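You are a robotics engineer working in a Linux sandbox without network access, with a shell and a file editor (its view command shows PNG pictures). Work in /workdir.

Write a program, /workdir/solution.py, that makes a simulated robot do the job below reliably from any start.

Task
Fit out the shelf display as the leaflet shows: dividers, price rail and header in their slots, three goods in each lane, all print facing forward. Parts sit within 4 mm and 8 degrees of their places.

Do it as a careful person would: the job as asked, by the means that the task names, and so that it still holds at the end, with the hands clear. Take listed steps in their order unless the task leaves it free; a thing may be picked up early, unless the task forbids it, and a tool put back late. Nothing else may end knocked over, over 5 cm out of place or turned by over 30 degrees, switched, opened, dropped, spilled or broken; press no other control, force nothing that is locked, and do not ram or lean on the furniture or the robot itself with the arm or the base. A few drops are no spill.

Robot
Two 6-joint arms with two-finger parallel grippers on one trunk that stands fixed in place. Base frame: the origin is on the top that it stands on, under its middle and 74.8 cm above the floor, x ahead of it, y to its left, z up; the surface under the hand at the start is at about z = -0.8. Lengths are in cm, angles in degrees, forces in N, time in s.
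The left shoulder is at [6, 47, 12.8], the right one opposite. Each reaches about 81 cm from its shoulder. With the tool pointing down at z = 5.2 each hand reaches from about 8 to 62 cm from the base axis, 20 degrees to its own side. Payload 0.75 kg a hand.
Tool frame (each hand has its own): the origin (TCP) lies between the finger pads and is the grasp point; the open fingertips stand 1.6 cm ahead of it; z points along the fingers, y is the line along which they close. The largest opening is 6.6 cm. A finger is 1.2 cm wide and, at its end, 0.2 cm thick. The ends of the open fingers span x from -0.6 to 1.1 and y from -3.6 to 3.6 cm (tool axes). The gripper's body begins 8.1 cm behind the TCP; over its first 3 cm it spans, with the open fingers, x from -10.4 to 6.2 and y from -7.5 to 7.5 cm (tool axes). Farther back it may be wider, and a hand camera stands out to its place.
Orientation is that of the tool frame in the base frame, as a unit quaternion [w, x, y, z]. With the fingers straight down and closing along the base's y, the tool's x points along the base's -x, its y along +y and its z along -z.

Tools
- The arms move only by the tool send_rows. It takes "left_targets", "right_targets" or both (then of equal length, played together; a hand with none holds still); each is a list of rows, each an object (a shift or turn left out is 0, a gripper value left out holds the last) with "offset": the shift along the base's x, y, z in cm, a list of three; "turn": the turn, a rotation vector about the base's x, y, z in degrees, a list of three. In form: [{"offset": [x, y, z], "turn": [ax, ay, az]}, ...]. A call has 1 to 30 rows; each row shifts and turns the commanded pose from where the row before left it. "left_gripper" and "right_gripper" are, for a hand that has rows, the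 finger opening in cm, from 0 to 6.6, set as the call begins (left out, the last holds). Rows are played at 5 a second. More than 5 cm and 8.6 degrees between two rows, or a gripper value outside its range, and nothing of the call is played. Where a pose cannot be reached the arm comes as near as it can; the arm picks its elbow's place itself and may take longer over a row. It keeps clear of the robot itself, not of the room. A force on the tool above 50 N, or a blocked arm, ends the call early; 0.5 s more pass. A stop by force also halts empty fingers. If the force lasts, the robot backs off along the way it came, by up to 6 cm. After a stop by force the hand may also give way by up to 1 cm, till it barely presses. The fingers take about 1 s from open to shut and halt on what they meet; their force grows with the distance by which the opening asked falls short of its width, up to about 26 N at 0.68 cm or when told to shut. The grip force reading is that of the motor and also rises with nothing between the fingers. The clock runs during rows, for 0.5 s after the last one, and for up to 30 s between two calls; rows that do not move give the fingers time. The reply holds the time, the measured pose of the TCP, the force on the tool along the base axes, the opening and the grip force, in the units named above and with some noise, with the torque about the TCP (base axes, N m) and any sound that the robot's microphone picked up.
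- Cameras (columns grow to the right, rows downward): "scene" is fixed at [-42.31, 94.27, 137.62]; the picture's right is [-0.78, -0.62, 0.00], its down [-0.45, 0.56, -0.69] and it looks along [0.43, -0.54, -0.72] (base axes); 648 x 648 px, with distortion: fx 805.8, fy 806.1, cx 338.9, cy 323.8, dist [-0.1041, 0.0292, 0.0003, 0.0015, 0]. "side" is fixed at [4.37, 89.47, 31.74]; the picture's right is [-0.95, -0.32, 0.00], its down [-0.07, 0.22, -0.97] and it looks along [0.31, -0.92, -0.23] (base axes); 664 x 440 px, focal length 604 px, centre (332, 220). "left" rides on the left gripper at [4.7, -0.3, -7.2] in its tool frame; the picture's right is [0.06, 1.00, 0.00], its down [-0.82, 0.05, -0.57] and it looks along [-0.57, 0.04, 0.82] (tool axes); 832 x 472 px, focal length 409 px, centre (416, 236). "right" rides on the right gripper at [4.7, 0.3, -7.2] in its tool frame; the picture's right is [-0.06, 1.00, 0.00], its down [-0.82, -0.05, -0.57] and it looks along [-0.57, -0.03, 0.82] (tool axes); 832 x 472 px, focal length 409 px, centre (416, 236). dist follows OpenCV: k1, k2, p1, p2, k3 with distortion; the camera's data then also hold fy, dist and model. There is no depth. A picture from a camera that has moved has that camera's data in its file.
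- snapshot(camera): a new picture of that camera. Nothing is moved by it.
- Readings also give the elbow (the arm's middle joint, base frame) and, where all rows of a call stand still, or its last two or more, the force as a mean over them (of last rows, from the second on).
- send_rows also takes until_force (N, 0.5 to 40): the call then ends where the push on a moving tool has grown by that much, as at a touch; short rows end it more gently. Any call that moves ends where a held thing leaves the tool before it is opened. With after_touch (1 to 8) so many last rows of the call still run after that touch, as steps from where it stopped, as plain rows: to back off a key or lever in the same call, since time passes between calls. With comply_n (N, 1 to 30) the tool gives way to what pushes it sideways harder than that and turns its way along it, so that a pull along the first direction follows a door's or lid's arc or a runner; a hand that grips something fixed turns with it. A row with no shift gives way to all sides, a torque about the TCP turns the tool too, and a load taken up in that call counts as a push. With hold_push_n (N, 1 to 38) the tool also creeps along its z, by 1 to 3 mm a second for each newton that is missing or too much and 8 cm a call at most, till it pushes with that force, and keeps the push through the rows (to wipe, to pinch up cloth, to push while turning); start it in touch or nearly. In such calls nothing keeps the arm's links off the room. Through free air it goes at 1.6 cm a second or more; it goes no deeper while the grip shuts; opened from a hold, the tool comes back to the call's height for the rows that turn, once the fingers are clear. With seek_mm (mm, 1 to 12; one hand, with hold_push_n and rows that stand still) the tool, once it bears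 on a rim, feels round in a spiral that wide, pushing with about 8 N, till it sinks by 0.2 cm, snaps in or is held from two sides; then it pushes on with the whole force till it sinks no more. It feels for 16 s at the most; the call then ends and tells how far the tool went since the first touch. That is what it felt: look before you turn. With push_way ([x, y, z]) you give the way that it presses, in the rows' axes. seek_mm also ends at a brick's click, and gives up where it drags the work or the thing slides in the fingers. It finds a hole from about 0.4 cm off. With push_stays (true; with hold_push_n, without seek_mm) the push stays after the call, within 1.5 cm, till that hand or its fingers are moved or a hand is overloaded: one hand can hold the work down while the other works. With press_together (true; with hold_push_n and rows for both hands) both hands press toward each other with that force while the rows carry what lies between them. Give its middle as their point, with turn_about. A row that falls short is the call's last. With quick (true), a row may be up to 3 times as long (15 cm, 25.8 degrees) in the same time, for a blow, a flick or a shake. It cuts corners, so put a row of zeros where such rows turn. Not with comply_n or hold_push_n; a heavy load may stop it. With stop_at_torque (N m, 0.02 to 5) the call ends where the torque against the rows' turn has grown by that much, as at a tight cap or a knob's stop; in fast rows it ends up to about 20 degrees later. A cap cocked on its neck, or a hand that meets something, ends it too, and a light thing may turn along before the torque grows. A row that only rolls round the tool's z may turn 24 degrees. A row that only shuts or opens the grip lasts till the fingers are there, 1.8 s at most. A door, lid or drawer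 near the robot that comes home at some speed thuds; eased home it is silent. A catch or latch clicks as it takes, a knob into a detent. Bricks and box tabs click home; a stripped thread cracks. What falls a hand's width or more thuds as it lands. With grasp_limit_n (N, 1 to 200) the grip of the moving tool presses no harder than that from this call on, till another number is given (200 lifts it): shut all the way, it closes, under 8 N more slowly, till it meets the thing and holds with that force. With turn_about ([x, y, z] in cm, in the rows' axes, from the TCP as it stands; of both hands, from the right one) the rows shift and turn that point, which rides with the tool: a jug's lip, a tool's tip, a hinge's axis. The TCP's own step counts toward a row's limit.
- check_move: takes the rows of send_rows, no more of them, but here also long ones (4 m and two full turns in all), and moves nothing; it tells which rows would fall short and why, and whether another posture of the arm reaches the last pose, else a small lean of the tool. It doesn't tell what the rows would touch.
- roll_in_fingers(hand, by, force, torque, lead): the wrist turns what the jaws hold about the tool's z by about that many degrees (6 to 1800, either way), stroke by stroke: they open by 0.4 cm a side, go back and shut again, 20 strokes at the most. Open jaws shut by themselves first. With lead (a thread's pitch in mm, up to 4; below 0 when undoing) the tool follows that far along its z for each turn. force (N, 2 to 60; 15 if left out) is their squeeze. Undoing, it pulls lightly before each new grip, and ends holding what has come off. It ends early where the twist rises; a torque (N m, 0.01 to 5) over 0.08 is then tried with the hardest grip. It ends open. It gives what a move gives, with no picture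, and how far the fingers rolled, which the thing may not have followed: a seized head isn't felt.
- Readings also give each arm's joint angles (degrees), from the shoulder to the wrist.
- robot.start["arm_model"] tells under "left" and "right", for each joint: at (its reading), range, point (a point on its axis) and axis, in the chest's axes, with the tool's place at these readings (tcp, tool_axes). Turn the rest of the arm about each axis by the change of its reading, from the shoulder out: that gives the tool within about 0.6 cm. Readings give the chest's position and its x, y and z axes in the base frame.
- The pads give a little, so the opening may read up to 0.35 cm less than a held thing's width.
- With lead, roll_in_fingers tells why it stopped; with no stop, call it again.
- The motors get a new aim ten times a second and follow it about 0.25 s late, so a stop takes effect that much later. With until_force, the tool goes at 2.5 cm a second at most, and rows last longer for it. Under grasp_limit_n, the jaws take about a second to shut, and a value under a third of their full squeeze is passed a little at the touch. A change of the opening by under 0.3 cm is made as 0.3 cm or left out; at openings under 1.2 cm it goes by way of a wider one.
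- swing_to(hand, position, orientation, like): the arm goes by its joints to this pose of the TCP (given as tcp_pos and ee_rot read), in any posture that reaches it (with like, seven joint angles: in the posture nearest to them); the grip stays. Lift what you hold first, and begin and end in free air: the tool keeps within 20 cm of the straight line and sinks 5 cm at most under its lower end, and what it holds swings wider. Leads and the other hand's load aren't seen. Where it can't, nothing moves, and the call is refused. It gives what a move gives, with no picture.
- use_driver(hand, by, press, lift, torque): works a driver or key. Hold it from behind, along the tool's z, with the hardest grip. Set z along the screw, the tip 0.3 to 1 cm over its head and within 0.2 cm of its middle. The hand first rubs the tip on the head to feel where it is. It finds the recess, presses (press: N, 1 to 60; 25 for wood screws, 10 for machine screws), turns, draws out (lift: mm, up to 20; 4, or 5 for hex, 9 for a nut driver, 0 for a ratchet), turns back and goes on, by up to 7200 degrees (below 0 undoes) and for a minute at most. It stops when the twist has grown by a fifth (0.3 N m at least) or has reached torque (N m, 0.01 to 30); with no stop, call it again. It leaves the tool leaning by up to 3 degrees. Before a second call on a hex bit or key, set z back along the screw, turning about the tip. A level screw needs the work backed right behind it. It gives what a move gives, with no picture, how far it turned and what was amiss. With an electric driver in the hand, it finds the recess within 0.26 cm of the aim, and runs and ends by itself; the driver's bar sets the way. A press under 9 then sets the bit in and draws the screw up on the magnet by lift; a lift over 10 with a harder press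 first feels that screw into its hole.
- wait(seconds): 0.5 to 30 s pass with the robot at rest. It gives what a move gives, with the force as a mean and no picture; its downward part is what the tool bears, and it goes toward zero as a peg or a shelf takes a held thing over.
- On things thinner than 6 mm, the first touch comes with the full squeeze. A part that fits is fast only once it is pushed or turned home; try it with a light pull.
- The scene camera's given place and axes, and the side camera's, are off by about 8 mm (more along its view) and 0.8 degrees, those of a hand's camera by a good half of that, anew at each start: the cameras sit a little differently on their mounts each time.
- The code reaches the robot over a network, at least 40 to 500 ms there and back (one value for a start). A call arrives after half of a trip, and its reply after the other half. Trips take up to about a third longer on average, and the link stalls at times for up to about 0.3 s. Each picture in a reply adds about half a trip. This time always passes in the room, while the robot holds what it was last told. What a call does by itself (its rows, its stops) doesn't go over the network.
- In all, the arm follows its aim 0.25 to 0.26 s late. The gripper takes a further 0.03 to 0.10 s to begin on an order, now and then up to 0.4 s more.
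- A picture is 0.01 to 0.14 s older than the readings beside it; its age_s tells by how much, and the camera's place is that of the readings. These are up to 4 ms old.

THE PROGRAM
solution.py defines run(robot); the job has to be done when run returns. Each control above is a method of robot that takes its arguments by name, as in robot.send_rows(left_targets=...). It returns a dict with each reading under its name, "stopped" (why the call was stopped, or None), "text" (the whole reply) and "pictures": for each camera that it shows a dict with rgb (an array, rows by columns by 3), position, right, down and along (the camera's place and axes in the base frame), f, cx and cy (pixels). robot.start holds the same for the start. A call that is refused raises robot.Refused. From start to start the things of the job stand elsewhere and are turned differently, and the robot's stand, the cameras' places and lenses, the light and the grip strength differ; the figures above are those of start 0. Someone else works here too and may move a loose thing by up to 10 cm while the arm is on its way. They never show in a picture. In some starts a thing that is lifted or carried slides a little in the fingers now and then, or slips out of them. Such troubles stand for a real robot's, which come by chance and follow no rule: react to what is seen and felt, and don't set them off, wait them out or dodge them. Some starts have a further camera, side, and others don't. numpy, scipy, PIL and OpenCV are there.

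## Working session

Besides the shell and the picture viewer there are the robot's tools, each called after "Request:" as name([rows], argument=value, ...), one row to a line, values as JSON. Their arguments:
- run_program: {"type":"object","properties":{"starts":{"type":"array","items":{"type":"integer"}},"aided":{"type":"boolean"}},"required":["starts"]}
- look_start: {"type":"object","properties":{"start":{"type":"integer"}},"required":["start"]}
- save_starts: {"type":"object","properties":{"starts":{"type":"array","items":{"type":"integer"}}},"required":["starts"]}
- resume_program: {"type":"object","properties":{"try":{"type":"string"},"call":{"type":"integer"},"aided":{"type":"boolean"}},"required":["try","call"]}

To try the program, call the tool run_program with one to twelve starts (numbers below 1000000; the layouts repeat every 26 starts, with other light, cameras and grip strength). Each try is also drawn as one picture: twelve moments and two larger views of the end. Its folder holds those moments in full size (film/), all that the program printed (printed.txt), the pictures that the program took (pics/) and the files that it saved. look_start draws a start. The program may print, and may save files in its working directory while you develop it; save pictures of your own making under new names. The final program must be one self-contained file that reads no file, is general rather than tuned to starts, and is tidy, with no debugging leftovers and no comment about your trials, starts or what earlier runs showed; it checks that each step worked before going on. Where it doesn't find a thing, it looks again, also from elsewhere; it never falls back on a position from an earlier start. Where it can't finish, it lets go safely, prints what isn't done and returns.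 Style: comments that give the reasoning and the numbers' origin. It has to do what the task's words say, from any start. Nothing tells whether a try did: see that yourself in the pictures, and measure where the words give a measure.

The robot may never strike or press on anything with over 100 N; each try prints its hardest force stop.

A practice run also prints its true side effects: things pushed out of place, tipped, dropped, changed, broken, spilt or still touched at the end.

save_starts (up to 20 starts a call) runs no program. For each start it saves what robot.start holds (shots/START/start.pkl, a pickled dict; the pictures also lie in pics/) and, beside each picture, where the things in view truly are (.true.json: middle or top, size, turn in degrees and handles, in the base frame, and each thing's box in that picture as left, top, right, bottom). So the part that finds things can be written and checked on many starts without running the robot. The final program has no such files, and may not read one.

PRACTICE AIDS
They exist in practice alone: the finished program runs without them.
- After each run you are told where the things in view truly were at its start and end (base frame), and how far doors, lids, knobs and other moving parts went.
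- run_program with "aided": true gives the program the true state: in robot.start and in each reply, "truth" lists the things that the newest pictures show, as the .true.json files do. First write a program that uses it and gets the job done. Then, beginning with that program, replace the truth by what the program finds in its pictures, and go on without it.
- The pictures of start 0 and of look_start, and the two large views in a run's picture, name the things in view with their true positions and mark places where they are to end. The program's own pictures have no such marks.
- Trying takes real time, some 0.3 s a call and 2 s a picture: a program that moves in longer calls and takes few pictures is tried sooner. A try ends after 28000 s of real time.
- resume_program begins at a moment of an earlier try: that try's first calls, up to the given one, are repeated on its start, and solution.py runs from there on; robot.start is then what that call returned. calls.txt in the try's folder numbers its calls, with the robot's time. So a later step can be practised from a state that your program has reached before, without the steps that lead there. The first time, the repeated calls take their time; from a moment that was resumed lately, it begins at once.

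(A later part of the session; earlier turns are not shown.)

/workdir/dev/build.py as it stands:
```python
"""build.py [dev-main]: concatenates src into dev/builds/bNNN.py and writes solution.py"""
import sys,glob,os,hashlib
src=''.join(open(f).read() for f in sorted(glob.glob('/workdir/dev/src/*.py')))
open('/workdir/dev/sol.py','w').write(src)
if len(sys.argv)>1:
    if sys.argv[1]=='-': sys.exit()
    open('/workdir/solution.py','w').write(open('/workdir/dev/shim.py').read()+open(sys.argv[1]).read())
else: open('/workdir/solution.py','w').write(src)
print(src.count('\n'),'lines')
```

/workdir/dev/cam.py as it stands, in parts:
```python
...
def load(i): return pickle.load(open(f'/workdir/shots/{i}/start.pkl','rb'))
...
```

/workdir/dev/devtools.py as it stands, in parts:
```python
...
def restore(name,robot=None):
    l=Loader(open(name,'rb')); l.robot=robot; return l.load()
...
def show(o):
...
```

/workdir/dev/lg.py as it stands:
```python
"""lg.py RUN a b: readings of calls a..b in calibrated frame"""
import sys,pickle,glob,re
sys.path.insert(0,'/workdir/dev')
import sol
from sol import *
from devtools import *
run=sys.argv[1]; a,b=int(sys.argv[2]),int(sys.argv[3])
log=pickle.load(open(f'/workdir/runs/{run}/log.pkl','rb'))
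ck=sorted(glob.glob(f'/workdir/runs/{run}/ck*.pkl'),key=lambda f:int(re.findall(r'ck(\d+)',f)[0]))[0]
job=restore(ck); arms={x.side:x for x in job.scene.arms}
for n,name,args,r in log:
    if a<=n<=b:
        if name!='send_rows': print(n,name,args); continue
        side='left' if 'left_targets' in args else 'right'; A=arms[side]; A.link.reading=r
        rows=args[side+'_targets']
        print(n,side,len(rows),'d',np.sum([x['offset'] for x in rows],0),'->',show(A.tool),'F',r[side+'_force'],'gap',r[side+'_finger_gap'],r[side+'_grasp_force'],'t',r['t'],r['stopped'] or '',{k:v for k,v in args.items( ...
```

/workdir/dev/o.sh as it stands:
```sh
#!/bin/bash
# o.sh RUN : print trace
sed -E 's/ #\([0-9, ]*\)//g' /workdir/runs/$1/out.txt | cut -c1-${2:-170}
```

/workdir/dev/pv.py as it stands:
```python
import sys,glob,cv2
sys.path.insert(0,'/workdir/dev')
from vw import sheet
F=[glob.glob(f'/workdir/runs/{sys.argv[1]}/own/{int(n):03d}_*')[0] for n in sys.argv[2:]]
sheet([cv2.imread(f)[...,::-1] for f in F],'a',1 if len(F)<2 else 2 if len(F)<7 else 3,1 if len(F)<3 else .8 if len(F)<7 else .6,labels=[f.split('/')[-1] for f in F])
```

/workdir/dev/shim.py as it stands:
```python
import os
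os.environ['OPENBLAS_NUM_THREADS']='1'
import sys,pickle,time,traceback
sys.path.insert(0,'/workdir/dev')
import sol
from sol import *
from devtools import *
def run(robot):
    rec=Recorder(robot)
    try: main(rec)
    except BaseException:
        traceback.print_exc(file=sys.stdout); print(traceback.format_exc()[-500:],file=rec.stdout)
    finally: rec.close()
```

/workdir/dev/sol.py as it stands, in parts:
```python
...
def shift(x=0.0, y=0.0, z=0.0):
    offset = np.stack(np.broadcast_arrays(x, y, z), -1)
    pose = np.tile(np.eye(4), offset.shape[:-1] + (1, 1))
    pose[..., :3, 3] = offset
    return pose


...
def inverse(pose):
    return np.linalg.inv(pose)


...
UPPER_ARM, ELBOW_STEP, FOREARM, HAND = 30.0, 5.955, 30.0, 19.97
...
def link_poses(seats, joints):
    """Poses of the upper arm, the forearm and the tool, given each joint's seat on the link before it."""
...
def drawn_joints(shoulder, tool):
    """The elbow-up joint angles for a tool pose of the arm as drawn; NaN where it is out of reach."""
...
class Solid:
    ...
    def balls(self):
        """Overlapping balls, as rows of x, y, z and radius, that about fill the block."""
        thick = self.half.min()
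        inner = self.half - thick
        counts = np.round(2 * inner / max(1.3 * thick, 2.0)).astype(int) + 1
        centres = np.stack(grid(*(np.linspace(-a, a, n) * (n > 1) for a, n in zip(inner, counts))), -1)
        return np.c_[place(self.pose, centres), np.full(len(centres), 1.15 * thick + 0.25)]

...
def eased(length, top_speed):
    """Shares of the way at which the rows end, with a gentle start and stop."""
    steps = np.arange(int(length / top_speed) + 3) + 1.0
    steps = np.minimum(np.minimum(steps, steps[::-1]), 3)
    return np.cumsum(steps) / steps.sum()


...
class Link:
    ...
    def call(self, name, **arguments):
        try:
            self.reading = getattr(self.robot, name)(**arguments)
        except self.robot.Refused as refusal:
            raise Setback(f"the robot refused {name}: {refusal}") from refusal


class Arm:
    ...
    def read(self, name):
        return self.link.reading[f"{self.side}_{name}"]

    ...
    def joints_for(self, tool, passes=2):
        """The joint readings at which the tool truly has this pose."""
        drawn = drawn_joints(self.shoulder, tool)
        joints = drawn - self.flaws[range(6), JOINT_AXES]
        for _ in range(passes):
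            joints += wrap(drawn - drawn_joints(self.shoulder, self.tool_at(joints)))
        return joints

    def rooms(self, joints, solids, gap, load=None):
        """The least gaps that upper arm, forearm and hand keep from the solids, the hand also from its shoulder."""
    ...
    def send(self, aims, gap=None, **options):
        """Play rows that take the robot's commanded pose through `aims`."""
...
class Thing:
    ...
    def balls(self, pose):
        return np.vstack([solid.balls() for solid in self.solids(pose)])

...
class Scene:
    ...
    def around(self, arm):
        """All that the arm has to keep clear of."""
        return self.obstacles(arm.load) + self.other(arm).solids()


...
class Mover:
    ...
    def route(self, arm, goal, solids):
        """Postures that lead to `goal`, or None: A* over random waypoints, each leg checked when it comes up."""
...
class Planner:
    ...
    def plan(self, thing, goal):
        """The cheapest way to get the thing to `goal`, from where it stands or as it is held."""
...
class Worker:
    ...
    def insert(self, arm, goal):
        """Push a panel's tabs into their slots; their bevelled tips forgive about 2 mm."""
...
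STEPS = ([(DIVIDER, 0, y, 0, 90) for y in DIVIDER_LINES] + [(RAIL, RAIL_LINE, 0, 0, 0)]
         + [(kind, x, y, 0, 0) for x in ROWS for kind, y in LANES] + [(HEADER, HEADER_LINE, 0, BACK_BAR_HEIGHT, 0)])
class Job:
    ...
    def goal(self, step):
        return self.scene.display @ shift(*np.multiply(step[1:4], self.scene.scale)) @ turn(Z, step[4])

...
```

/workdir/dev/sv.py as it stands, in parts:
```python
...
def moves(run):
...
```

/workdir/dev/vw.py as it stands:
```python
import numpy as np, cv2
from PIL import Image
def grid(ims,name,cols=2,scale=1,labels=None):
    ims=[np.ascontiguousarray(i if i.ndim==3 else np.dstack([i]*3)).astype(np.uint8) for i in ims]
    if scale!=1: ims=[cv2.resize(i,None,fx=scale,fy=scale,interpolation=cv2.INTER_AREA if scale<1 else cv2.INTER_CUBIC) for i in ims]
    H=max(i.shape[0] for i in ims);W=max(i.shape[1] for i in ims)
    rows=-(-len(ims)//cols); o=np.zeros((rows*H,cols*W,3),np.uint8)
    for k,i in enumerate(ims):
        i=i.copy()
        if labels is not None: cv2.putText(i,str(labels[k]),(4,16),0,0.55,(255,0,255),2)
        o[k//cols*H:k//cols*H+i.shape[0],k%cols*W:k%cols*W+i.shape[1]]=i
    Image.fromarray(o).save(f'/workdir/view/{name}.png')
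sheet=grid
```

Request:
resume_program(try="018_start9", call=140, aided=true)

```text
start 9: the program ran to its end; ended at 439 s after 54 calls; force stops 0; side effects: sd divider is still touched; picture: runs/020_start9/film.png
truly, at the start (base frame, cm): shelf divider middle [26.4, 34.6, 3.5], turned 3.0 degrees; shelf divider middle [26.6, 30.5, 3.5], turned 3.0 degrees; shelf divider middle [26.8, 26.5, 3.5], turned 3.0 degrees; shelf divider middle [27.0, 22.4, 3.5], turned 3.0 degrees; price rail middle [39.2, 29.2, 2.4], turned -87.0 degrees; header board middle [44.1, 29.5, 10.6], turned -87.0 degrees; dish soap bottle middle [28.3, -43.7, 7.1], turned -178.0 degrees; dish soap bottle middle [47.3, -31.7, 7.1], turned -159.0 degrees; dish soap bottle middle [17.7, -6.7, 7.1], turned 32.0 degrees; scouring powder can middle [21.2, -35.9, 6.0], turned -148.0 degrees; scouring powder can middle [39.6, -36.4, 6.0], turned -163.0 degrees; scouring powder can middle [44.7, -47.8, 6.0], turned -103.0 degrees; soap pad box middle [26.6, -23.8, 4.9], turned 74.0 degrees; soap pad box middle [34.5, -18.1, 4.9], turned 130.0 degrees; soap pad box middle [44.4, -22.4, 4.9], turned -145.0 degrees; leaflet middle [60.5, -3.8, 12.9], turned -88.0 degrees
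truly, at the end (base frame, cm): shelf divider middle [26.4, 34.6, 3.5], turned 3.0 degrees; shelf divider middle [34.4, -10.2, 3.5], turned 3.0 degrees; shelf divider middle [26.8, 26.5, 3.5], turned 3.0 degrees; shelf divider middle [34.0, -4.2, 10.7], turned 3.0 degrees; price rail middle [39.2, 29.2, 2.4], turned -87.0 degrees; header board middle [44.1, 29.5, 10.6], turned -87.0 degrees; dish soap bottle middle [28.3, -43.7, 7.1], turned -178.0 degrees; dish soap bottle middle [47.3, -31.7, 7.1], turned -159.0 degrees; dish soap bottle middle [17.7, -6.7, 7.1], turned 32.0 degrees; scouring powder can middle [21.2, -35.9, 6.0], turned -148.0 degrees; scouring powder can middle [39.6, -36.4, 6.0], turned -163.0 degrees; scouring powder can middle [44.7, -47.8, 6.0], turned -103.0 degrees; soap pad box middle [26.6, -23.8, 4.9], turned 74.0 degrees; soap pad box middle [34.5, -18.1, 4.9], turned 130.0 degrees; soap pad box middle [44.4, -22.4, 4.9], turned -145.0 degrees; leaflet middle [60.5, -3.8, 12.9], turned -88.0 degrees
```

```bash
cd /workdir/dev && cat ../runs/020_start9/out.txt | cut -c1-130
```

```text
start 381.9 [31.32, -5.18, 12.35] lead [ 0.04 -2.46 -1.01  0.16  0.17  0.37] [-0.2, 0.7, -2.4]
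wait 383.0 [31.32, -5.18, 12.35] lead [ 0.04 -2.46 -1.01  0.16  0.17  0.37] [-0.6, 0.0, -3.1]
wait 384.2 [31.32, -5.18, 12.35] lead [ 0.04 -2.46 -1.01  0.16  0.17  0.37] [0.1, 0.8, -3.7]
wait 385.4 [31.32, -5.18, 12.35] lead [ 0.04 -2.46 -1.01  0.16  0.17  0.37] [-0.9, 0.0, -2.8]
zero 386.3 [31.32, -5.18, 12.35] lead [ 0.04 -2.46 -1.01  0.16  0.17  0.37] [-0.3, 0.0, -3.8]
zero 387.2 [31.32, -5.18, 12.35] lead [ 0.04 -2.46 -1.01  0.16  0.17  0.37] [0.0, 0.2, -2.5]
zero 388.1 [31.32, -5.18, 12.35] lead [ 0.04 -2.46 -1.01  0.16  0.17  0.37] [1.2, 0.6, -1.5]
zero 388.9 [31.32, -5.18, 12.35] lead [ 0.04 -2.46 -1.01  0.16  0.17  0.37] [0.2, 0.7, -2.3]
zero 389.8 [31.32, -5.18, 12.35] lead [ 0.04 -2.46 -1.01  0.16  0.17  0.37] [-0.2, 0.6, -2.3]
zero 390.8 [31.32, -5.18, 12.36] lead [ 0.04 -2.46 -1.01  0.16  0.17  0.37] [-0.3, 0.8, -3.0]
zero 391.6 [31.32, -5.18, 12.36] lead [ 0.04 -2.46 -1.01  0.16  0.17  0.37] [0.1, 0.2, -2.5]
zero 392.5 [31.32, -5.18, 12.36] lead [ 0.04 -2.46 -1.01  0.16  0.17  0.37] [-0.2, 0.1, -2.7]
wait 393.7 [31.32, -5.18, 12.36] lead [ 0.04 -2.46 -1.01  0.16  0.17  0.37] [1.0, -0.7, -2.3]
wait 394.9 [31.32, -5.18, 12.36] lead [ 0.04 -2.46 -1.01  0.16  0.17  0.37] [-0.9, 0.2, -3.6]
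zero5 396.6 [31.32, -5.18, 12.36] lead [ 0.04 -2.46 -1.01  0.16  0.17  0.37] [0.0, 0.6, -2.3]
zero5 398.3 [31.32, -5.18, 12.36] lead [ 0.04 -2.46 -1.01  0.16  0.17  0.37] [-0.5, -0.4, -2.9]
zero5 400.0 [31.32, -5.18, 12.36] lead [ 0.04 -2.46 -1.01  0.16  0.17  0.37] [-0.2, 0.5, -2.2]
zero5 401.6 [31.32, -5.18, 12.36] lead [ 0.04 -2.36 -1.01  0.16  0.17  0.37] [-0.3, -0.9, -2.2]
0.25 402.8 [31.35, -5.18, 12.63] lead [ 0.04 -2.16 -0.76  0.16  0.17  0.17] [-1.2, 0.1, -2.9]
   wait 403.9 [31.32, -5.11, 12.8] lead [ 0.04 -2.16 -0.56  0.16 -0.23  0.07] [-1.1, 2.3, -3.0]
0.25 404.8 [31.34, -5.24, 12.78] lead [ 0.04 -2.16 -0.31  0.16  0.17  0.07] [2.3, -7.2, 0.8]
   wait 406.0 [31.34, -5.24, 12.71] lead [ 0.04 -2.16 -0.41  0.16  0.27  0.07] [2.9, -8.9, 0.8]
0.25 406.8 [31.27, -5.18, 12.58] lead [ 0.04 -2.16 -0.36  0.26  0.17  0.07] [2.5, -8.9, 0.0]
   wait 408.1 [31.27, -5.17, 12.58] lead [ 0.04 -2.16 -0.36  0.26  0.17  0.07] [2.4, -8.6, 0.0]
0.25 408.9 [31.31, -5.02, 12.52] lead [ 0.04 -2.06 -0.31  0.16 -0.03  0.07] [0.9, -6.0, -0.3]
   wait 410.1 [31.31, -5.02, 12.52] lead [ 0.04 -2.06 -0.31  0.16 -0.03  0.07] [2.3, -6.0, 0.4]
0.25 411.0 [31.29, -4.97, 12.33] lead [ 0.04 -2.06 -0.36  0.16  0.17  0.07] [3.0, -8.7, 1.5]
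   wait 412.2 [31.29, -4.97, 12.33] lead [ 0.04 -2.06 -0.36  0.16  0.17  0.07] [3.2, -8.1, 1.0]
0.25 413.1 [31.26, -4.94, 12.31] lead [ 0.04 -2.06 -0.21  0.16  0.07  0.07] [2.1, -7.3, 0.1]
   wait 414.2 [31.25, -4.93, 12.3] lead [ 0.04 -2.06 -0.21  0.16  0.07  0.07] [2.4, -7.9, 1.0]
0.25 415.1 [31.2, -4.88, 12.02] lead [ 0.04 -2.06 -0.46  0.16  0.37  0.07] [2.6, -8.1, 1.0]
   wait 416.3 [31.2, -4.88, 11.98] lead [ 0.04 -2.06 -0.56  0.16  0.47  0.07] [2.3, -8.2, 1.0]
0.25 417.2 [31.17, -4.84, 11.97] lead [ 0.04 -2.06 -0.31  0.26  0.27  0.07] [0.8, -5.7, 0.1]
   wait 418.4 [31.17, -4.84, 11.97] lead [ 0.04 -2.06 -0.31  0.26  0.27  0.07] [2.6, -5.7, -0.3]
-0.25 419.2 [31.14, -4.75, 11.95] lead [ 0.04 -2.06 -0.56  0.26 -0.03  0.07] [0.5, -0.5, -2.5]
   wait 420.4 [31.14, -4.75, 11.95] lead [ 0.04 -2.06 -0.56  0.26 -0.03  0.07] [0.2, -1.3, -1.4]
-0.25 421.3 [31.13, -4.8, 12.04] lead [ 0.04 -2.06 -0.61  0.36  0.07 -0.03] [1.8, -4.5, -0.1]
   wait 422.5 [31.14, -4.8, 12.04] lead [ 0.04 -2.06 -0.61  0.36  0.07 -0.03] [0.5, -5.1, -0.6]
-0.25 423.4 [31.15, -4.78, 12.16] lead [ 0.04 -2.06 -0.66  0.36 -0.33 -0.03] [-0.3, 2.4, -2.8]
   wait 424.5 [31.15, -4.78, 12.16] lead [ 0.04 -2.06 -0.66  0.36 -0.33 -0.03] [-1.0, 2.0, -2.1]
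-0.25 425.4 [31.19, -4.84, 12.33] lead [ 0.04 -2.06 -0.61  0.36 -0.33 -0.03] [-1.6, 1.9, -1.5]
   wait 426.6 [31.2, -4.87, 12.34] lead [ 0.04 -2.06 -0.61  0.26 -0.23 -0.03] [0.2, -2.0, -1.0]
-0.25 427.4 [31.21, -4.93, 12.55] lead [ 0.04 -2.06 -0.46  0.26 -0.43 -0.03] [-0.6, 2.4, -2.0]
   wait 428.6 [31.21, -4.93, 12.55] lead [ 0.04 -2.06 -0.46  0.26 -0.43 -0.03] [-0.6, 2.3, -2.4]
-0.25 429.5 [31.23, -4.99, 12.64] lead [ 0.04 -2.06 -0.51  0.26 -0.43 -0.03] [-0.3, 2.2, -2.1]
   wait 430.7 [31.23, -4.99, 12.64] lead [ 0.04 -2.06 -0.51  0.26 -0.43 -0.03] [-0.5, 3.1, -1.9]
-0.25 431.6 [31.26, -5.07, 12.8] lead [ 0.04 -2.06 -0.56  0.26 -0.43 -0.03] [-0.7, 1.5, -2.2]
   wait 432.8 [31.26, -5.07, 12.81] lead [ 0.04 -2.06 -0.56  0.26 -0.43 -0.03] [-0.9, 1.5, -1.8]
-0.25 433.6 [31.31, -5.17, 13.06] lead [ 0.04 -2.06 -0.31  0.26 -0.43 -0.03] [-1.0, 2.6, -1.5]
   wait 434.8 [31.31, -5.17, 13.06] lead [ 0.04 -2.06 -0.31  0.26 -0.43 -0.03] [-0.5, 3.2, -2.3]
-0.25 435.7 [31.33, -5.27, 13.2] lead [ 0.04 -2.06 -0.36  0.26 -0.43 -0.03] [-1.1, 2.6, -2.8]
   wait 436.9 [31.33, -5.27, 13.21] lead [ 0.04 -2.06 -0.26  0.26 -0.43 -0.03] [-0.7, 3.4, -2.9]
-0.25 437.7 [31.35, -5.33, 13.26] lead [ 0.04 -2.06 -0.51  0.26 -0.23 -0.03] [0.5, -1.7, -0.8]
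   wait 438.9 [31.35, -5.34, 13.26] lead [ 0.04 -2.06 -0.51  0.26 -0.23 -0.03] [0.8, -1.4, -0.7]
calls 194 t 438.9 real 42 cpu 1
```

```bash
cd /workdir/dev && cat > m_x.py <<'E'
def main(robot):
    job=restore('/workdir/runs/018_start9/ck140.pkl',robot); job.scene.arms[0].link.reading=robot.start; robot.n=140
    a=job.scene.arms[0]
    def aimq(): return drawn_joints(a.shoulder,a.aim)
    def q(): return np.delete(a.read('joint angles'),2)*[-1,1,1,-1,1,-1]
    def P(s): print(s,a.link.reading['t'],a.read('tcp_pos'),'lead',aimq()-q(),a.read('force'))
    for dz in (4,-3,3,-3):
      b=a.aim
      a.send([shift(z=dz*s)@b for s in eased(abs(dz),1)])
      P('start')
      a.link.call('wait',seconds=.5); P('wait')
      b=a.aim
      for e in (.002,.02,.02,.06,.06):
        a.send([shift(z=e)@b,b,b]); P(e)
E
python build.py m_x.py
```

```text
1798 lines
```

Request:
resume_program(try="018_start9", call=140, aided=true)

```text
start 9: the program ran to its end; ended at 418 s after 28 calls; force stops 0; side effects: sd divider is still touched; picture: runs/021_start9/film.png
truly, at the start (base frame, cm): shelf divider middle [26.4, 34.6, 3.5], turned 3.0 degrees; shelf divider middle [26.6, 30.5, 3.5], turned 3.0 degrees; shelf divider middle [26.8, 26.5, 3.5], turned 3.0 degrees; shelf divider middle [27.0, 22.4, 3.5], turned 3.0 degrees; price rail middle [39.2, 29.2, 2.4], turned -87.0 degrees; header board middle [44.1, 29.5, 10.6], turned -87.0 degrees; dish soap bottle middle [28.3, -43.7, 7.1], turned -178.0 degrees; dish soap bottle middle [47.3, -31.7, 7.1], turned -159.0 degrees; dish soap bottle middle [17.7, -6.7, 7.1], turned 32.0 degrees; scouring powder can middle [21.2, -35.9, 6.0], turned -148.0 degrees; scouring powder can middle [39.6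, -36.4, 6.0], turned -163.0 degrees; scouring powder can middle [44.7, -47.8, 6.0], turned -103.0 degrees; soap pad box middle [26.6, -23.8, 4.9], turned 74.0 degrees; soap pad box middle [34.5, -18.1, 4.9], turned 130.0 degrees; soap pad box middle [44.4, -22.4, 4.9], turned -145.0 degrees; leaflet middle [60.5, -3.8, 12.9], turned -88.0 degrees
truly, at the end (base frame, cm): shelf divider middle [26.4, 34.6, 3.5], turned 3.0 degrees; shelf divider middle [34.4, -10.2, 3.5], turned 3.0 degrees; shelf divider middle [26.8, 26.5, 3.5], turned 3.0 degrees; shelf divider middle [34.0, -4.1, 6.3], turned 3.0 degrees; price rail middle [39.2, 29.2, 2.4], turned -87.0 degrees; header board middle [44.1, 29.5, 10.6], turned -87.0 degrees; dish soap bottle middle [28.3, -43.7, 7.1], turned -178.0 degrees; dish soap bottle middle [47.3, -31.7, 7.1], turned -159.0 degrees; dish soap bottle middle [17.7, -6.7, 7.1], turned 32.0 degrees; scouring powder can middle [21.2, -35.9, 6.0], turned -148.0 degrees; scouring powder can middle [39.6, -36.4, 6.0], turned -163.0 degrees; scouring powder can middle [44.7, -47.8, 6.0], turned -103.0 degrees; soap pad box middle [26.6, -23.8, 4.9], turned 74.0 degrees; soap pad box middle [34.5, -18.1, 4.9], turned 130.0 degrees; soap pad box middle [44.4, -22.4, 4.9], turned -145.0 degrees; leaflet middle [60.5, -3.8, 12.9], turned -88.0 degrees
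```

```bash
cd /workdir/dev && cat ../runs/021_start9/out.txt | cut -c1-130
```

```text
start 381.5 [31.32, -5.17, 11.01] lead [-0.32 -1.78 -0.51  0.27 -0.26 -0.06] [-1.1, 3.9, -1.7]
wait 382.6 [31.31, -5.16, 11.08] lead [-0.32 -1.78 -0.41  0.37 -0.36 -0.06] [-0.3, 4.8, -2.7]
0.002 384.0 [31.31, -5.17, 11.08] lead [-0.32 -1.78 -0.41  0.37 -0.36 -0.06] [-1.5, 4.5, -2.2]
0.02 385.3 [31.31, -5.17, 11.08] lead [-0.32 -1.78 -0.41  0.37 -0.36 -0.06] [-1.4, 4.3, -1.9]
0.02 386.6 [31.31, -5.17, 11.08] lead [-0.32 -1.78 -0.41  0.37 -0.36 -0.06] [-1.4, 3.7, -1.0]
0.06 387.9 [31.31, -5.17, 11.08] lead [-0.32 -1.78 -0.41  0.37 -0.36 -0.06] [-2.0, 5.1, -2.1]
0.06 389.1 [31.31, -5.17, 11.08] lead [-0.32 -1.78 -0.41  0.37 -0.36 -0.06] [-0.7, 4.6, -2.2]
start 391.1 [31.3, -5.36, 8.9] lead [-0.32 -1.31  0.29  0.55 -0.34 -0.61] [0.9, -1.7, 1.4]
wait 392.2 [31.33, -5.35, 8.87] lead [-0.32 -1.31  0.19  0.45 -0.24 -0.51] [2.4, -2.9, 1.4]
0.002 393.5 [31.33, -5.35, 8.87] lead [-0.32 -1.31  0.19  0.45 -0.24 -0.51] [1.9, -3.3, 1.3]
0.02 394.8 [31.33, -5.35, 8.87] lead [-0.32 -1.31  0.19  0.45 -0.24 -0.51] [0.3, -1.7, 0.6]
0.02 396.1 [31.33, -5.35, 8.87] lead [-0.32 -1.31  0.19  0.45 -0.24 -0.51] [0.7, -0.9, -0.3]
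0.06 397.4 [31.33, -5.32, 8.86] lead [-0.32 -1.31  0.19  0.45 -0.34 -0.51] [0.4, 0.6, 0.1]
0.06 398.7 [31.33, -5.32, 8.86] lead [-0.32 -1.31  0.19  0.45 -0.34 -0.51] [1.4, -2.6, 0.7]
start 400.5 [31.32, -5.11, 10.86] lead [-0.32 -1.78 -0.81  0.17 -0.06  0.04] [-1.2, 3.5, -2.4]
wait 401.7 [31.31, -5.11, 10.86] lead [-0.32 -1.78 -0.81  0.17 -0.06  0.04] [-0.9, 4.0, -2.7]
0.002 403.0 [31.31, -5.11, 10.86] lead [-0.32 -1.78 -0.81  0.17 -0.06  0.04] [-1.3, 3.8, -1.7]
0.02 404.3 [31.31, -5.11, 10.86] lead [-0.32 -1.78 -0.81  0.17 -0.06  0.04] [-0.5, 3.7, -2.2]
0.02 405.6 [31.31, -5.11, 10.86] lead [-0.32 -1.78 -0.81  0.17 -0.06  0.04] [-0.4, 2.4, -1.3]
0.06 406.9 [31.32, -5.13, 10.94] lead [-0.32 -1.78 -0.71  0.17 -0.16  0.04] [-0.7, 3.0, -1.8]
0.06 408.2 [31.32, -5.12, 10.94] lead [-0.32 -1.78 -0.71  0.17 -0.16  0.04] [-0.4, 1.9, -1.1]
start 410.1 [31.33, -5.39, 9.02] lead [-0.32 -1.31  0.49  0.45 -0.44 -0.71] [1.2, -3.1, 1.2]
wait 411.2 [31.33, -5.39, 9.02] lead [-0.32 -1.31  0.49  0.45 -0.44 -0.71] [1.2, -3.5, 0.6]
0.002 412.5 [31.33, -5.39, 9.01] lead [-0.32 -1.31  0.49  0.45 -0.44 -0.71] [1.4, -3.0, 1.8]
0.02 413.8 [31.33, -5.39, 9.01] lead [-0.32 -1.31  0.49  0.45 -0.44 -0.71] [1.4, -3.3, 1.0]
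0.02 415.1 [31.33, -5.39, 9.02] lead [-0.32 -1.31  0.49  0.45 -0.44 -0.61] [1.0, -0.8, 0.7]
0.06 416.4 [31.33, -5.39, 9.02] lead [-0.32 -1.31  0.49  0.45 -0.44 -0.61] [0.2, -0.9, 1.3]
0.06 417.6 [31.32, -5.31, 8.85] lead [-0.32 -1.31  0.19  0.45 -0.34 -0.51] [1.0, -3.9, 1.3]
calls 168 t 417.6 real 25 cpu 1
```

```bash
cd /workdir/dev && cat > sv2.py <<'E'
from sv import *
import matplotlib; matplotlib.use('Agg')
E
python -c "import matplotlib" 2>&1 | tail -1; cat > sv2.py <<'E'
from sv import *
import os
D=[]
for run in ['018_start9','018_start3','018_start17','014_start0','013_start17']:
    M=moves(run)
    for s in ('left','right'):
        rows=[]
        for m in M:
            if m['s']!=s or m['rows']<5 or abs(m['F'][2])>5: continue
            q=m['q']; a1=np.radians(q[1]); a2=np.radians(q[1]+q[2])
            seats=np.array([shift(),shift(),shift(ELBOW_STEP,0,UPPER_ARM),shift(z=FOREARM),shift(),shift()])
            u,f,t=link_poses(seats,np.r_[0,q[1:]])
            hx=(t@shift(z=-10))[0,3]; ex=f[0,3]; wx=(t@shift(z=-HAND))[0,3]
            d=m['path'][-1]-m['path'][max(-6,-len(m['path']))]
            rows.append(np.r_[m['aim']-q,q-m['q0'],(hx+wx+ex)/100,(hx+wx-2*ex)/60,q[2]])
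        R=np.array(rows); out=[]
        for j in range(6):
            k=np.abs(R[:,6+j])>1; sg=np.sign(R[k,6+j]); y=R[k,j]
            tau=R[k,12] if j==1 else R[k,13]
            A=np.c_[sg,sg*0+1] if j not in(1,2) else np.c_[sg,sg*tau,tau,sg*0+1] if j==1 else np.c_[sg,sg*0+1]
            c=np.linalg.lstsq(A,y,rcond=None)[0]; out.append(f'{c} {np.std(y-A@c):.2f}')
            if j==2: D.append(np.c_[R[k,14],R[k,8],(y-A@c)*sg])
        print(run,s,len(R),' | '.join(out))
D=np.vstack(D)
for lo,hi in ((20,50),(50,65),(65,80),(80,100),(100,130),(130,170)):
    for a,b in ((1,4),(4,15),(15,200)):
        k=(D[:,0]>lo)&(D[:,0]<=hi)&(abs(D[:,1])>a)&(abs(D[:,1])<=b)
        if k.any(): print(lo,hi,a,b,k.sum(),D[k,2].mean().round(2),D[k,2].std().round(2))
E
python sv2.py
```

```text
ModuleNotFoundError: No module named 'matplotlib'
018_start9 left 43 [ 0.3  -0.04] 0.13 | [ 0.01  0.64 -0.89 -0.21] 0.23 | [ 0.56 -0.5 ] 0.39 | [ 0.15 -0.02] 0.20 | [0.14 0.08] 0.30 | [0.32 0.05] 0.23
018_start9 right 41 [0.3  0.02] 0.12 | [ 0.26  0.27 -0.7  -0.23] 0.29 | [ 0.31 -0.52] 0.33 | [0.2  0.05] 0.24 | [ 0.09 -0.06] 0.24 | [0.22 0.03] 0.25
018_start3 left 75 [ 0.23 -0.07] 0.16 | [ 0.08  0.4  -0.75 -0.2 ] 0.33 | [ 0.43 -0.73] 0.29 | [0.19 0.1 ] 0.22 | [0.12 0.21] 0.26 | [ 0.21 -0.05] 0.23
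018_start3 right 34 [ 0.24 -0.1 ] 0.09 | [ 0.66 -0.04 -1.06  0.01] 0.36 | [ 0.44 -0.25] 0.50 | [0.26 0.18] 0.26 | [ 0.11 -0.21] 0.31 | [ 0.23 -0.19] 0.20
018_start17 left 18 [ 0.35 -0.01] 0.07 | [ 0.33  0.11 -1.7   0.63] 0.14 | [ 0.22 -0.5 ] 0.52 | [ 0.16 -0.11] 0.24 | [ 0.07 -0.09] 0.28 | [0.14 0.13] 0.27
018_start17 right 22 [0.32 0.04] 0.10 | [ 0.02  0.59 -0.95 -0.1 ] 0.10 | [ 0.4 -0.5] 0.21 | [0.28 0.1 ] 0.18 | [ 0.1  -0.01] 0.18 | [0.4  0.03] 0.21
014_start0 left 14 [ 0.34 -0.09] 0.12 | [ 0.48  0.14 -1.37  0.16] 0.13 | [ 0.26 -0.3 ] 0.27 | [0.22 0.02] 0.17 | [ 0.07 -0.1 ] 0.20 | [ 0.38 -0.08] 0.25
014_start0 right 25 [0.33 0.05] 0.13 | [ 0.42  0.21 -1.3   0.09] 0.14 | [ 0.42 -0.31] 0.26 | [ 0.21 -0.04] 0.26 | [ 0.07 -0.01] 0.27 | [ 0.23 -0.09] 0.15
013_start17 left 54 [ 0.32 -0.01] 0.10 | [ 0.22  0.39 -1.23  0.11] 0.20 | [ 0.48 -0.49] 0.35 | [ 0.23 -0.08] 0.32 | [ 0.09 -0.15] 0.28 | [ 0.29 -0.03] 0.23
013_start17 right 57 [ 0.33 -0.02] 0.15 | [-0.05  0.7  -1.04  0.  ] 0.16 | [ 0.44 -0.51] 0.28 | [0.23 0.05] 0.26 | [ 0.05 -0.01] 0.19 | [0.41 0.  ] 0.19
20 50 1 4 7 -0.33 0.35
20 50 4 15 12 -0.08 0.46
20 50 15 200 20 -0.1 0.77
50 65 1 4 19 -0.03 0.36
50 65 4 15 24 -0.04 0.38
50 65 15 200 32 0.06 0.33
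65 80 1 4 14 -0.06 0.24
65 80 4 15 22 -0.01 0.26
65 80 15 200 36 0.12 0.34
80 100 1 4 14 -0.06 0.22
80 100 4 15 25 -0.01 0.26
80 100 15 200 27 0.07 0.22
100 130 1 4 6 0.07 0.22
100 130 4 15 25 -0.01 0.18
100 130 15 200 35 -0.01 0.25
130 170 1 4 9 0.15 0.22
130 170 4 15 9 0.03 0.2
130 170 15 200 9 -0.04 0.17
```

```bash
cd /workdir/dev && python lg.py 018_start3 174 186; python pv.py 018_start3 181 182; grep -h "truly" -A0 ../runs/018_start3/printed.txt | head; ./o.sh 018_start3 | grep -E "OFF|put|insert"; python lg.py 018_start3 60 164 | grep -B2 -A3 -E "F \[[-0-9., ]*, [5-9]\.[0-9]\]|F \[[-0-9., ]*, [1-9][0-9]\.[0-9]\]" | cut -c1-130
```

```text
174 left 5 d [-0.06 -0.03  0.23] -> <26.14 37.92 5.60 h41.9 l180.0> F [2.4, -1.3, -0.3] gap 2.02 0.1 t 411.4   
175 left 1 d [0. 0. 0.] -> <26.14 37.94 5.60 h6.6 l179.7> F [2.2, -0.7, 0.1] gap 0.2 28.5 t 412.8  {'grasp_limit_n': 200, 'left_gripper': 0.0} 
176 left 7 d [0.25 0.03 4.38] -> <26.06 37.99 9.50 h-145.1 l179.7> F [-1.0, -1.4, -2.2] gap 0.2 27.7 t 414.9   
177 left 21 d [  6.62 -24.27  16.02] -> <33.45 13.82 25.50 h-140.0 l179.4> F [-3.5, 4.3, -2.8] gap 0.2 28.5 t 419.8   
178 left 6 d [-0.22 -0.11 -2.83] -> <33.37 13.48 22.09 h-112.9 l179.2> F [3.2, -4.1, 0.8] gap 0.2 28.1 t 421.7   
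179 left 14 d [  0.53  -0.18 -14.52] -> <33.47 13.44 8.47 h137.2 l179.7> F [0.9, -0.1, 1.0] gap 0.2 28.3 t 425.2   
180 right 8 d [-1.25  5.41  2.96] -> <38.17 -6.30 24.38 h-142.1 l115.5> F [0.8, -0.2, -1.6] gap 6.59 0.0 t 427.7   
181 snapshot {'camera': 'right'}
182 snapshot {'camera': 'left'}
183 left 6 d [-0.25 -0.02 -1.04] -> <33.26 13.51 7.19 h-125.4 l179.2> F [0.4, -2.2, 0.1] gap 0.2 27.9 t 430.2   
184 left 5 d [ 0.88 -0.14  0.23] -> <33.74 13.46 7.28 h-124.9 l179.5> F [-3.6, 2.9, -0.5] gap 0.2 27.9 t 431.9   
185 left 5 d [-0.03  0.27  0.26] -> <33.90 13.54 7.16 h-139.8 l179.2> F [3.0, -3.6, -0.2] gap 0.2 27.3 t 433.8   
186 left 9 d [-0.25 -0.14 -1.66] -> <33.88 13.36 6.71 h-124.6 l178.7> F [-0.2, -0.5, 10.1] gap 0.2 27.6 t 436.3   
  75-76     put right <34.84 -7.02 3.06 h95.0 l0.0> 0.200 -> None 
  76-78     put right <35.44 -6.97 3.01 h95.0 l0.0> 0.070 -> None 
  69-86    insert right <35.44 -6.97 1.42 h95.0 l0.0> -> None 
OFF divider [ 0.09 -0.05 -0.05 -0.33 -0.6  -0.1 ]
 111-112    put left <34.23 -0.19 3.06 h95.0 l0.0> 0.200 -> None 
 112-116    put left <34.83 -0.14 3.01 h95.0 l0.0> 0.070 -> None 
 105-124   insert left <34.83 -0.14 1.42 h95.0 l0.0> -> None 
OFF divider [ 0.   -0.01  0.01  0.03 -0.77  0.03]
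 148-149    put left <33.63 6.64 3.06 h95.0 l0.0> 0.200 -> None 
 149-151    put left <34.23 6.69 3.01 h95.0 l0.0> 0.070 -> None 
 142-159   insert left <34.23 6.69 1.42 h95.0 l0.0> -> None 
OFF divider [-0.04 -0.04 -0.07  0.06 -0.15  0.1 ]
 182-183    put left <33.03 13.47 3.06 h95.0 l0.0> 0.200 -> None 
 183-185    put left <33.63 13.52 3.01 h95.0 l0.0> 0.070 -> None 
 176-186   insert left <33.63 13.52 1.42 h95.0 l0.0> -> !! Setback('the tabs of the divider missed their slots') 
    self.worker.insert(arm, goal) if kind in PANELS else self.worker.set_down(arm, goal, 2.0)
  File "/workdir/dev/sol.py", line 1728, in insert
78 right 5 d [0.14 0.22 0.65] -> <38.24 -6.76 7.11 h-0.8 l170.4> F [-2.5, -3.7, -0.3] gap 0.2 28.1 t 218.0   
79 right 10 d [-0.37 -0.18 -1.91] -> <38.23 -6.73 5.96 h-3.3 l170.4> F [0.8, 1.1, 0.4] gap 0.2 27.9 t 220.7   
80 right 8 d [-0.02  0.01 -1.04] -> <38.23 -6.73 5.56 h-4.7 l170.5> F [1.4, 2.0, 11.7] gap 0.2 28.1 t 223.0   
81 snapshot {'camera': 'left'}
82 snapshot {'camera': 'right'}
83 right 5 d [0.15 0.16 1.23] -> <38.24 -6.75 5.56 h-4.7 l170.5> F [-0.6, -0.7, 2.7] gap 0.2 27.5 t 225.3   
--
116 left 5 d [-0.36  0.42 -0.58] -> <34.30 -0.12 6.97 h-173.4 l159.2> F [0.1, 0.8, 0.5] gap 0.2 28.2 t 295.2   
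117 left 10 d [-0.01 -0.06 -1.37] -> <34.29 -0.09 5.90 h-174.7 l159.1> F [0.6, 0.1, 2.0] gap 0.2 28.0 t 297.9   
118 left 8 d [ 0.01 -0.01 -1.05] -> <34.34 -0.15 5.38 h-175.9 l159.0> F [-0.5, 0.7, 7.5] gap 0.2 28.1 t 300.2   
119 snapshot {'camera': 'right'}
120 snapshot {'camera': 'left'}
121 left 5 d [ 0.12 -0.13  1.05] -> <34.34 -0.15 5.38 h-175.9 l159.0> F [1.5, -1.9, 1.8] gap 0.2 27.5 t 302.6   
--
151 left 5 d [-0.03 -0.01 -0.05] -> <33.82 6.67 7.35 h-13.3 l179.0> F [-1.7, 2.9, 0.0] gap 0.2 28.0 t 365.9   
152 left 10 d [-0.2   0.21 -1.5 ] -> <33.94 6.69 6.23 h-56.7 l179.3> F [-1.1, 0.0, 1.6] gap 0.2 28.0 t 368.7   
153 left 8 d [-0.14 -0.11 -1.05] -> <33.95 6.67 5.71 h-13.6 l179.0> F [-1.5, 2.2, 9.6] gap 0.2 27.9 t 371.0   
154 snapshot {'camera': 'right'}
155 snapshot {'camera': 'left'}
156 left 5 d [ 0.31 -0.1   0.99] -> <33.95 6.67 5.71 h-13.6 l179.0> F [-1.1, 2.1, 5.0] gap 0.2 28.4 t 373.5   
157 left 1 d [0. 0. 0.] -> <33.95 6.65 5.71 h-12.0 l178.9> F [0.1, -0.8, 1.0] gap 1.6 0.1 t 375.0  {'left_gripper': 1.611680390537
158 left 11 d [ 0.03 -0.06  4.54] -> <33.92 6.65 9.10 h-93.8 l179.2> F [1.2, -1.0, -2.9] gap 1.6 0.1 t 378.0   
159 left 11 d [-0.19  0.23  8.44] -> <33.98 6.62 17.85 h-94.9 l179.4> F [-0.8, 1.1, -1.4] gap 1.6 0.0 t 380.9   
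```

View /workdir/view/a.png

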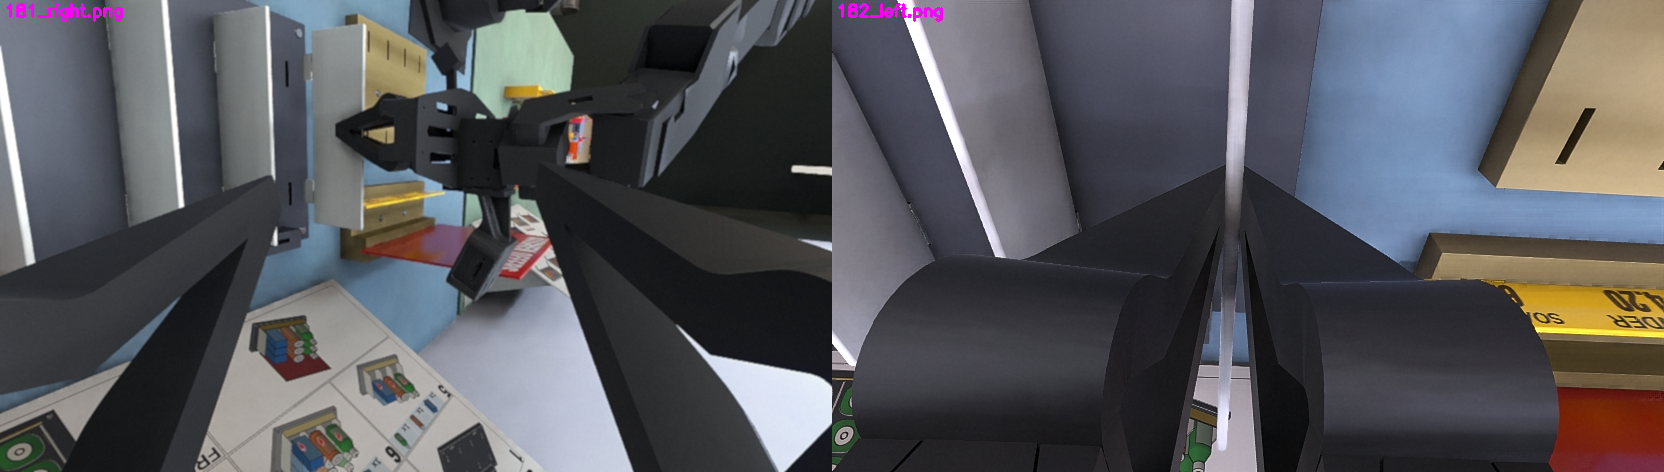

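```bash
cd /workdir/dev && ./o.sh 018_start17 260 | tail -42 | head -22; ls ../runs/018_start17; cat > t14.py <<'E'
import sys; sys.path.insert(0,'/workdir/dev')
from sol import *; from devtools import *
import glob
j=restore(sorted(glob.glob('/workdir/runs/018_start17/ck*.pkl'))[-1]); s=j.scene; L,R=s.arms
print(L.joints,R.joints,show(L.tool),show(R.tool))
for k in range(6):
    p=j.planner.plan(L.load,j.goal(STEPS[0])); g=L.joints_for(p.station@inverse(L.hold))
    t=time.time(); r=j.mover.route(L,g,s.around(L)); print(show(p.station),g,None if r is None else len(r),time.time()-t,L.rooms(np.array([L.joints,g]),s.around(L),L.gap,L.load.balls(L.hold)).ravel())
E
python t14.py
```

```text
  57-57     locate divider<32.89 15.30 1.40 h77.0 l2.1> [054_left,057_left] [35] -> [0.896,0.896] <33.05 15.51 1.41 h77.1 l0.5> 
  52-57    inspect divider<32.89 15.30 1.40 h77.0 l2.1> -> None 
  57-57     relay divider<33.05 15.51 1.41 h77.1 l0.5> [532] [532] -> [6.788,[left,<0.00 4.56 3.57 h90.0 l140.0>,0.288,0.444],<33.09 10.81 20.15 h-43.0 l13.5>,[right,<0.00 -2.49 3.80 h-90.0 l160.0>,0.288,0.111]] 
  57-57    plan divider<33.05 15.51 1.41 h77.1 l0.5> <30.04 -21.37 1.42 h77.0 l0.0> -> [6.788,[left,<0.00 4.56 3.57 h90.0 l140.0>,0.288,0.444],<33.09 10.81 20.15 h-43.0 l13.5>,[right,<0.00 -2.49 3.80 h-90.0 l160.0>,0.288,0.111]] 
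  57-57      overhead left <28.61 16.57 4.98 h165.7 l139.9> -> <28.61 16.57 9.98 h165.7 l139.9> 
  57-60     come_over left <28.61 16.57 4.98 h165.7 l139.9> -> None 
  60-61      snap left -> 061_left 
  61-61      locate divider<33.05 15.51 1.41 h77.1 l0.5> [061_left] [35] -> [0.557,0.557] <32.92 15.41 1.43 h77.0 l0.6> 
  60-61     last_look left divider<33.05 15.51 1.41 h77.1 l0.5> -> None 
  64-65     close_on divider<32.92 15.41 1.43 h77.0 l0.6> [left,<0.00 4.56 3.57 h90.0 l140.0>,0.288,0.444] -> None 
  65-65      overhead left <28.40 16.57 4.85 h165.2 l140.1> -> <28.40 16.57 7.85 h165.2 l140.1> 
  65-66     rise left -> None 
  57-66    pick divider<33.05 15.51 1.41 h77.1 l0.5> [left,<0.00 4.56 3.57 h90.0 l140.0>,0.288,0.444] -> None 
  66-66     relay divider<32.90 15.39 4.15 h77.2 l1.2> [[left,<0.00 4.56 3.57 h90.0 l140.0>,0.288,0.444]] [0.] [532] -> [5.077,[left,<0.00 4.56 3.57 h90.0 l140.0>,0.288,0.444],<30.85 -1.92 18.05 h12.1 l2.8>,[right,<0.00 -2.49 3.80 h-90.0 l160.0>,0.288,0.111]] 
  66-66    plan divider<32.90 15.39 4.15 h77.2 l1.2> <30.04 -21.37 1.42 h77.0 l0.0> -> [5.077,[left,<0.00 4.56 3.57 h90.0 l140.0>,0.288,0.444],<30.85 -1.92 18.05 h12.1 l2.8>,[right,<0.00 -2.49 3.80 h-90.0 l160.0>,0.288,0.111]] 
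  66-67     park right -> None 
  66-67    hand_over divider<32.90 15.39 4.15 h77.2 l1.2> [5.077,[left,<0.00 4.56 3.57 h90.0 l140.0>,0.288,0.444],<30.85 -1.92 18.05 h12.1 l2.8>,[right,<0.00 -2.49 3.80 h-90.0 l160.0>,0.288,0.111]] -> !! Setback('the left arm finds no free way') (17.2s)
  52-67   advance [divider,0,-9.900,0,90] -> !! Setback('the left arm finds no free way') (18.7s)
CK 67
Traceback (most recent call last):
  File "solution.py", line 10, in run
    try: main(rec)
calls.txt
ck52.pkl
ck67.pkl
film
film.png
log.pkl
out.txt
own
pics
printed.txt
solution.py
[-71.17   0.99 129.84  59.42  39.17  79.64] [  9.99   5.46  65.14   0.12 100.18   0.01] <28.51 16.45 7.77 h164.3 l140.6> <45.64 -40.25 32.45 h-9.2 l170.1>
<21.96 0.02 22.90 h38.2 l5.5> [-80.8   -1.27  90.39  21.06  60.8  146.68] 2 0.021636486053466797 [4.   3.   1.52 4.   3.   3.  ]
<33.95 -0.35 26.40 h-12.7 l6.0> [ -46.93   20.54   53.68  -24.64   85.99 -127.  ] None 8.87824296951294 [4.   3.   1.52 4.   3.   3.  ]
<21.52 -5.45 23.82 h-36.0 l2.1> [ -57.93   22.1    58.32  -31.89   85.04 -113.15] 4 4.8840508460998535 [4.   3.   1.52 4.   3.   3.  ]
<30.01 -5.53 20.61 h1.2 l7.1> [ -58.83   16.85   69.9   -14.62   65.27 -146.3 ] None 9.26918649673462 [4.   3.   1.52 4.   3.   3.  ]
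<22.16 -12.48 18.43 h-6.6 l0.6> [ -67.91   20.47   71.95  -19.46   54.28 -143.12] None 9.173239707946777 [4.   3.   1.52 4.   3.   3.  ]
<35.06 -2.13 20.65 h-6.0 l2.0> [ -46.25   15.76   76.5   -32.13   63.14 -120.6 ] None 9.072402000427246 [4.   3.   1.52 4.   3.   3.  ]
```

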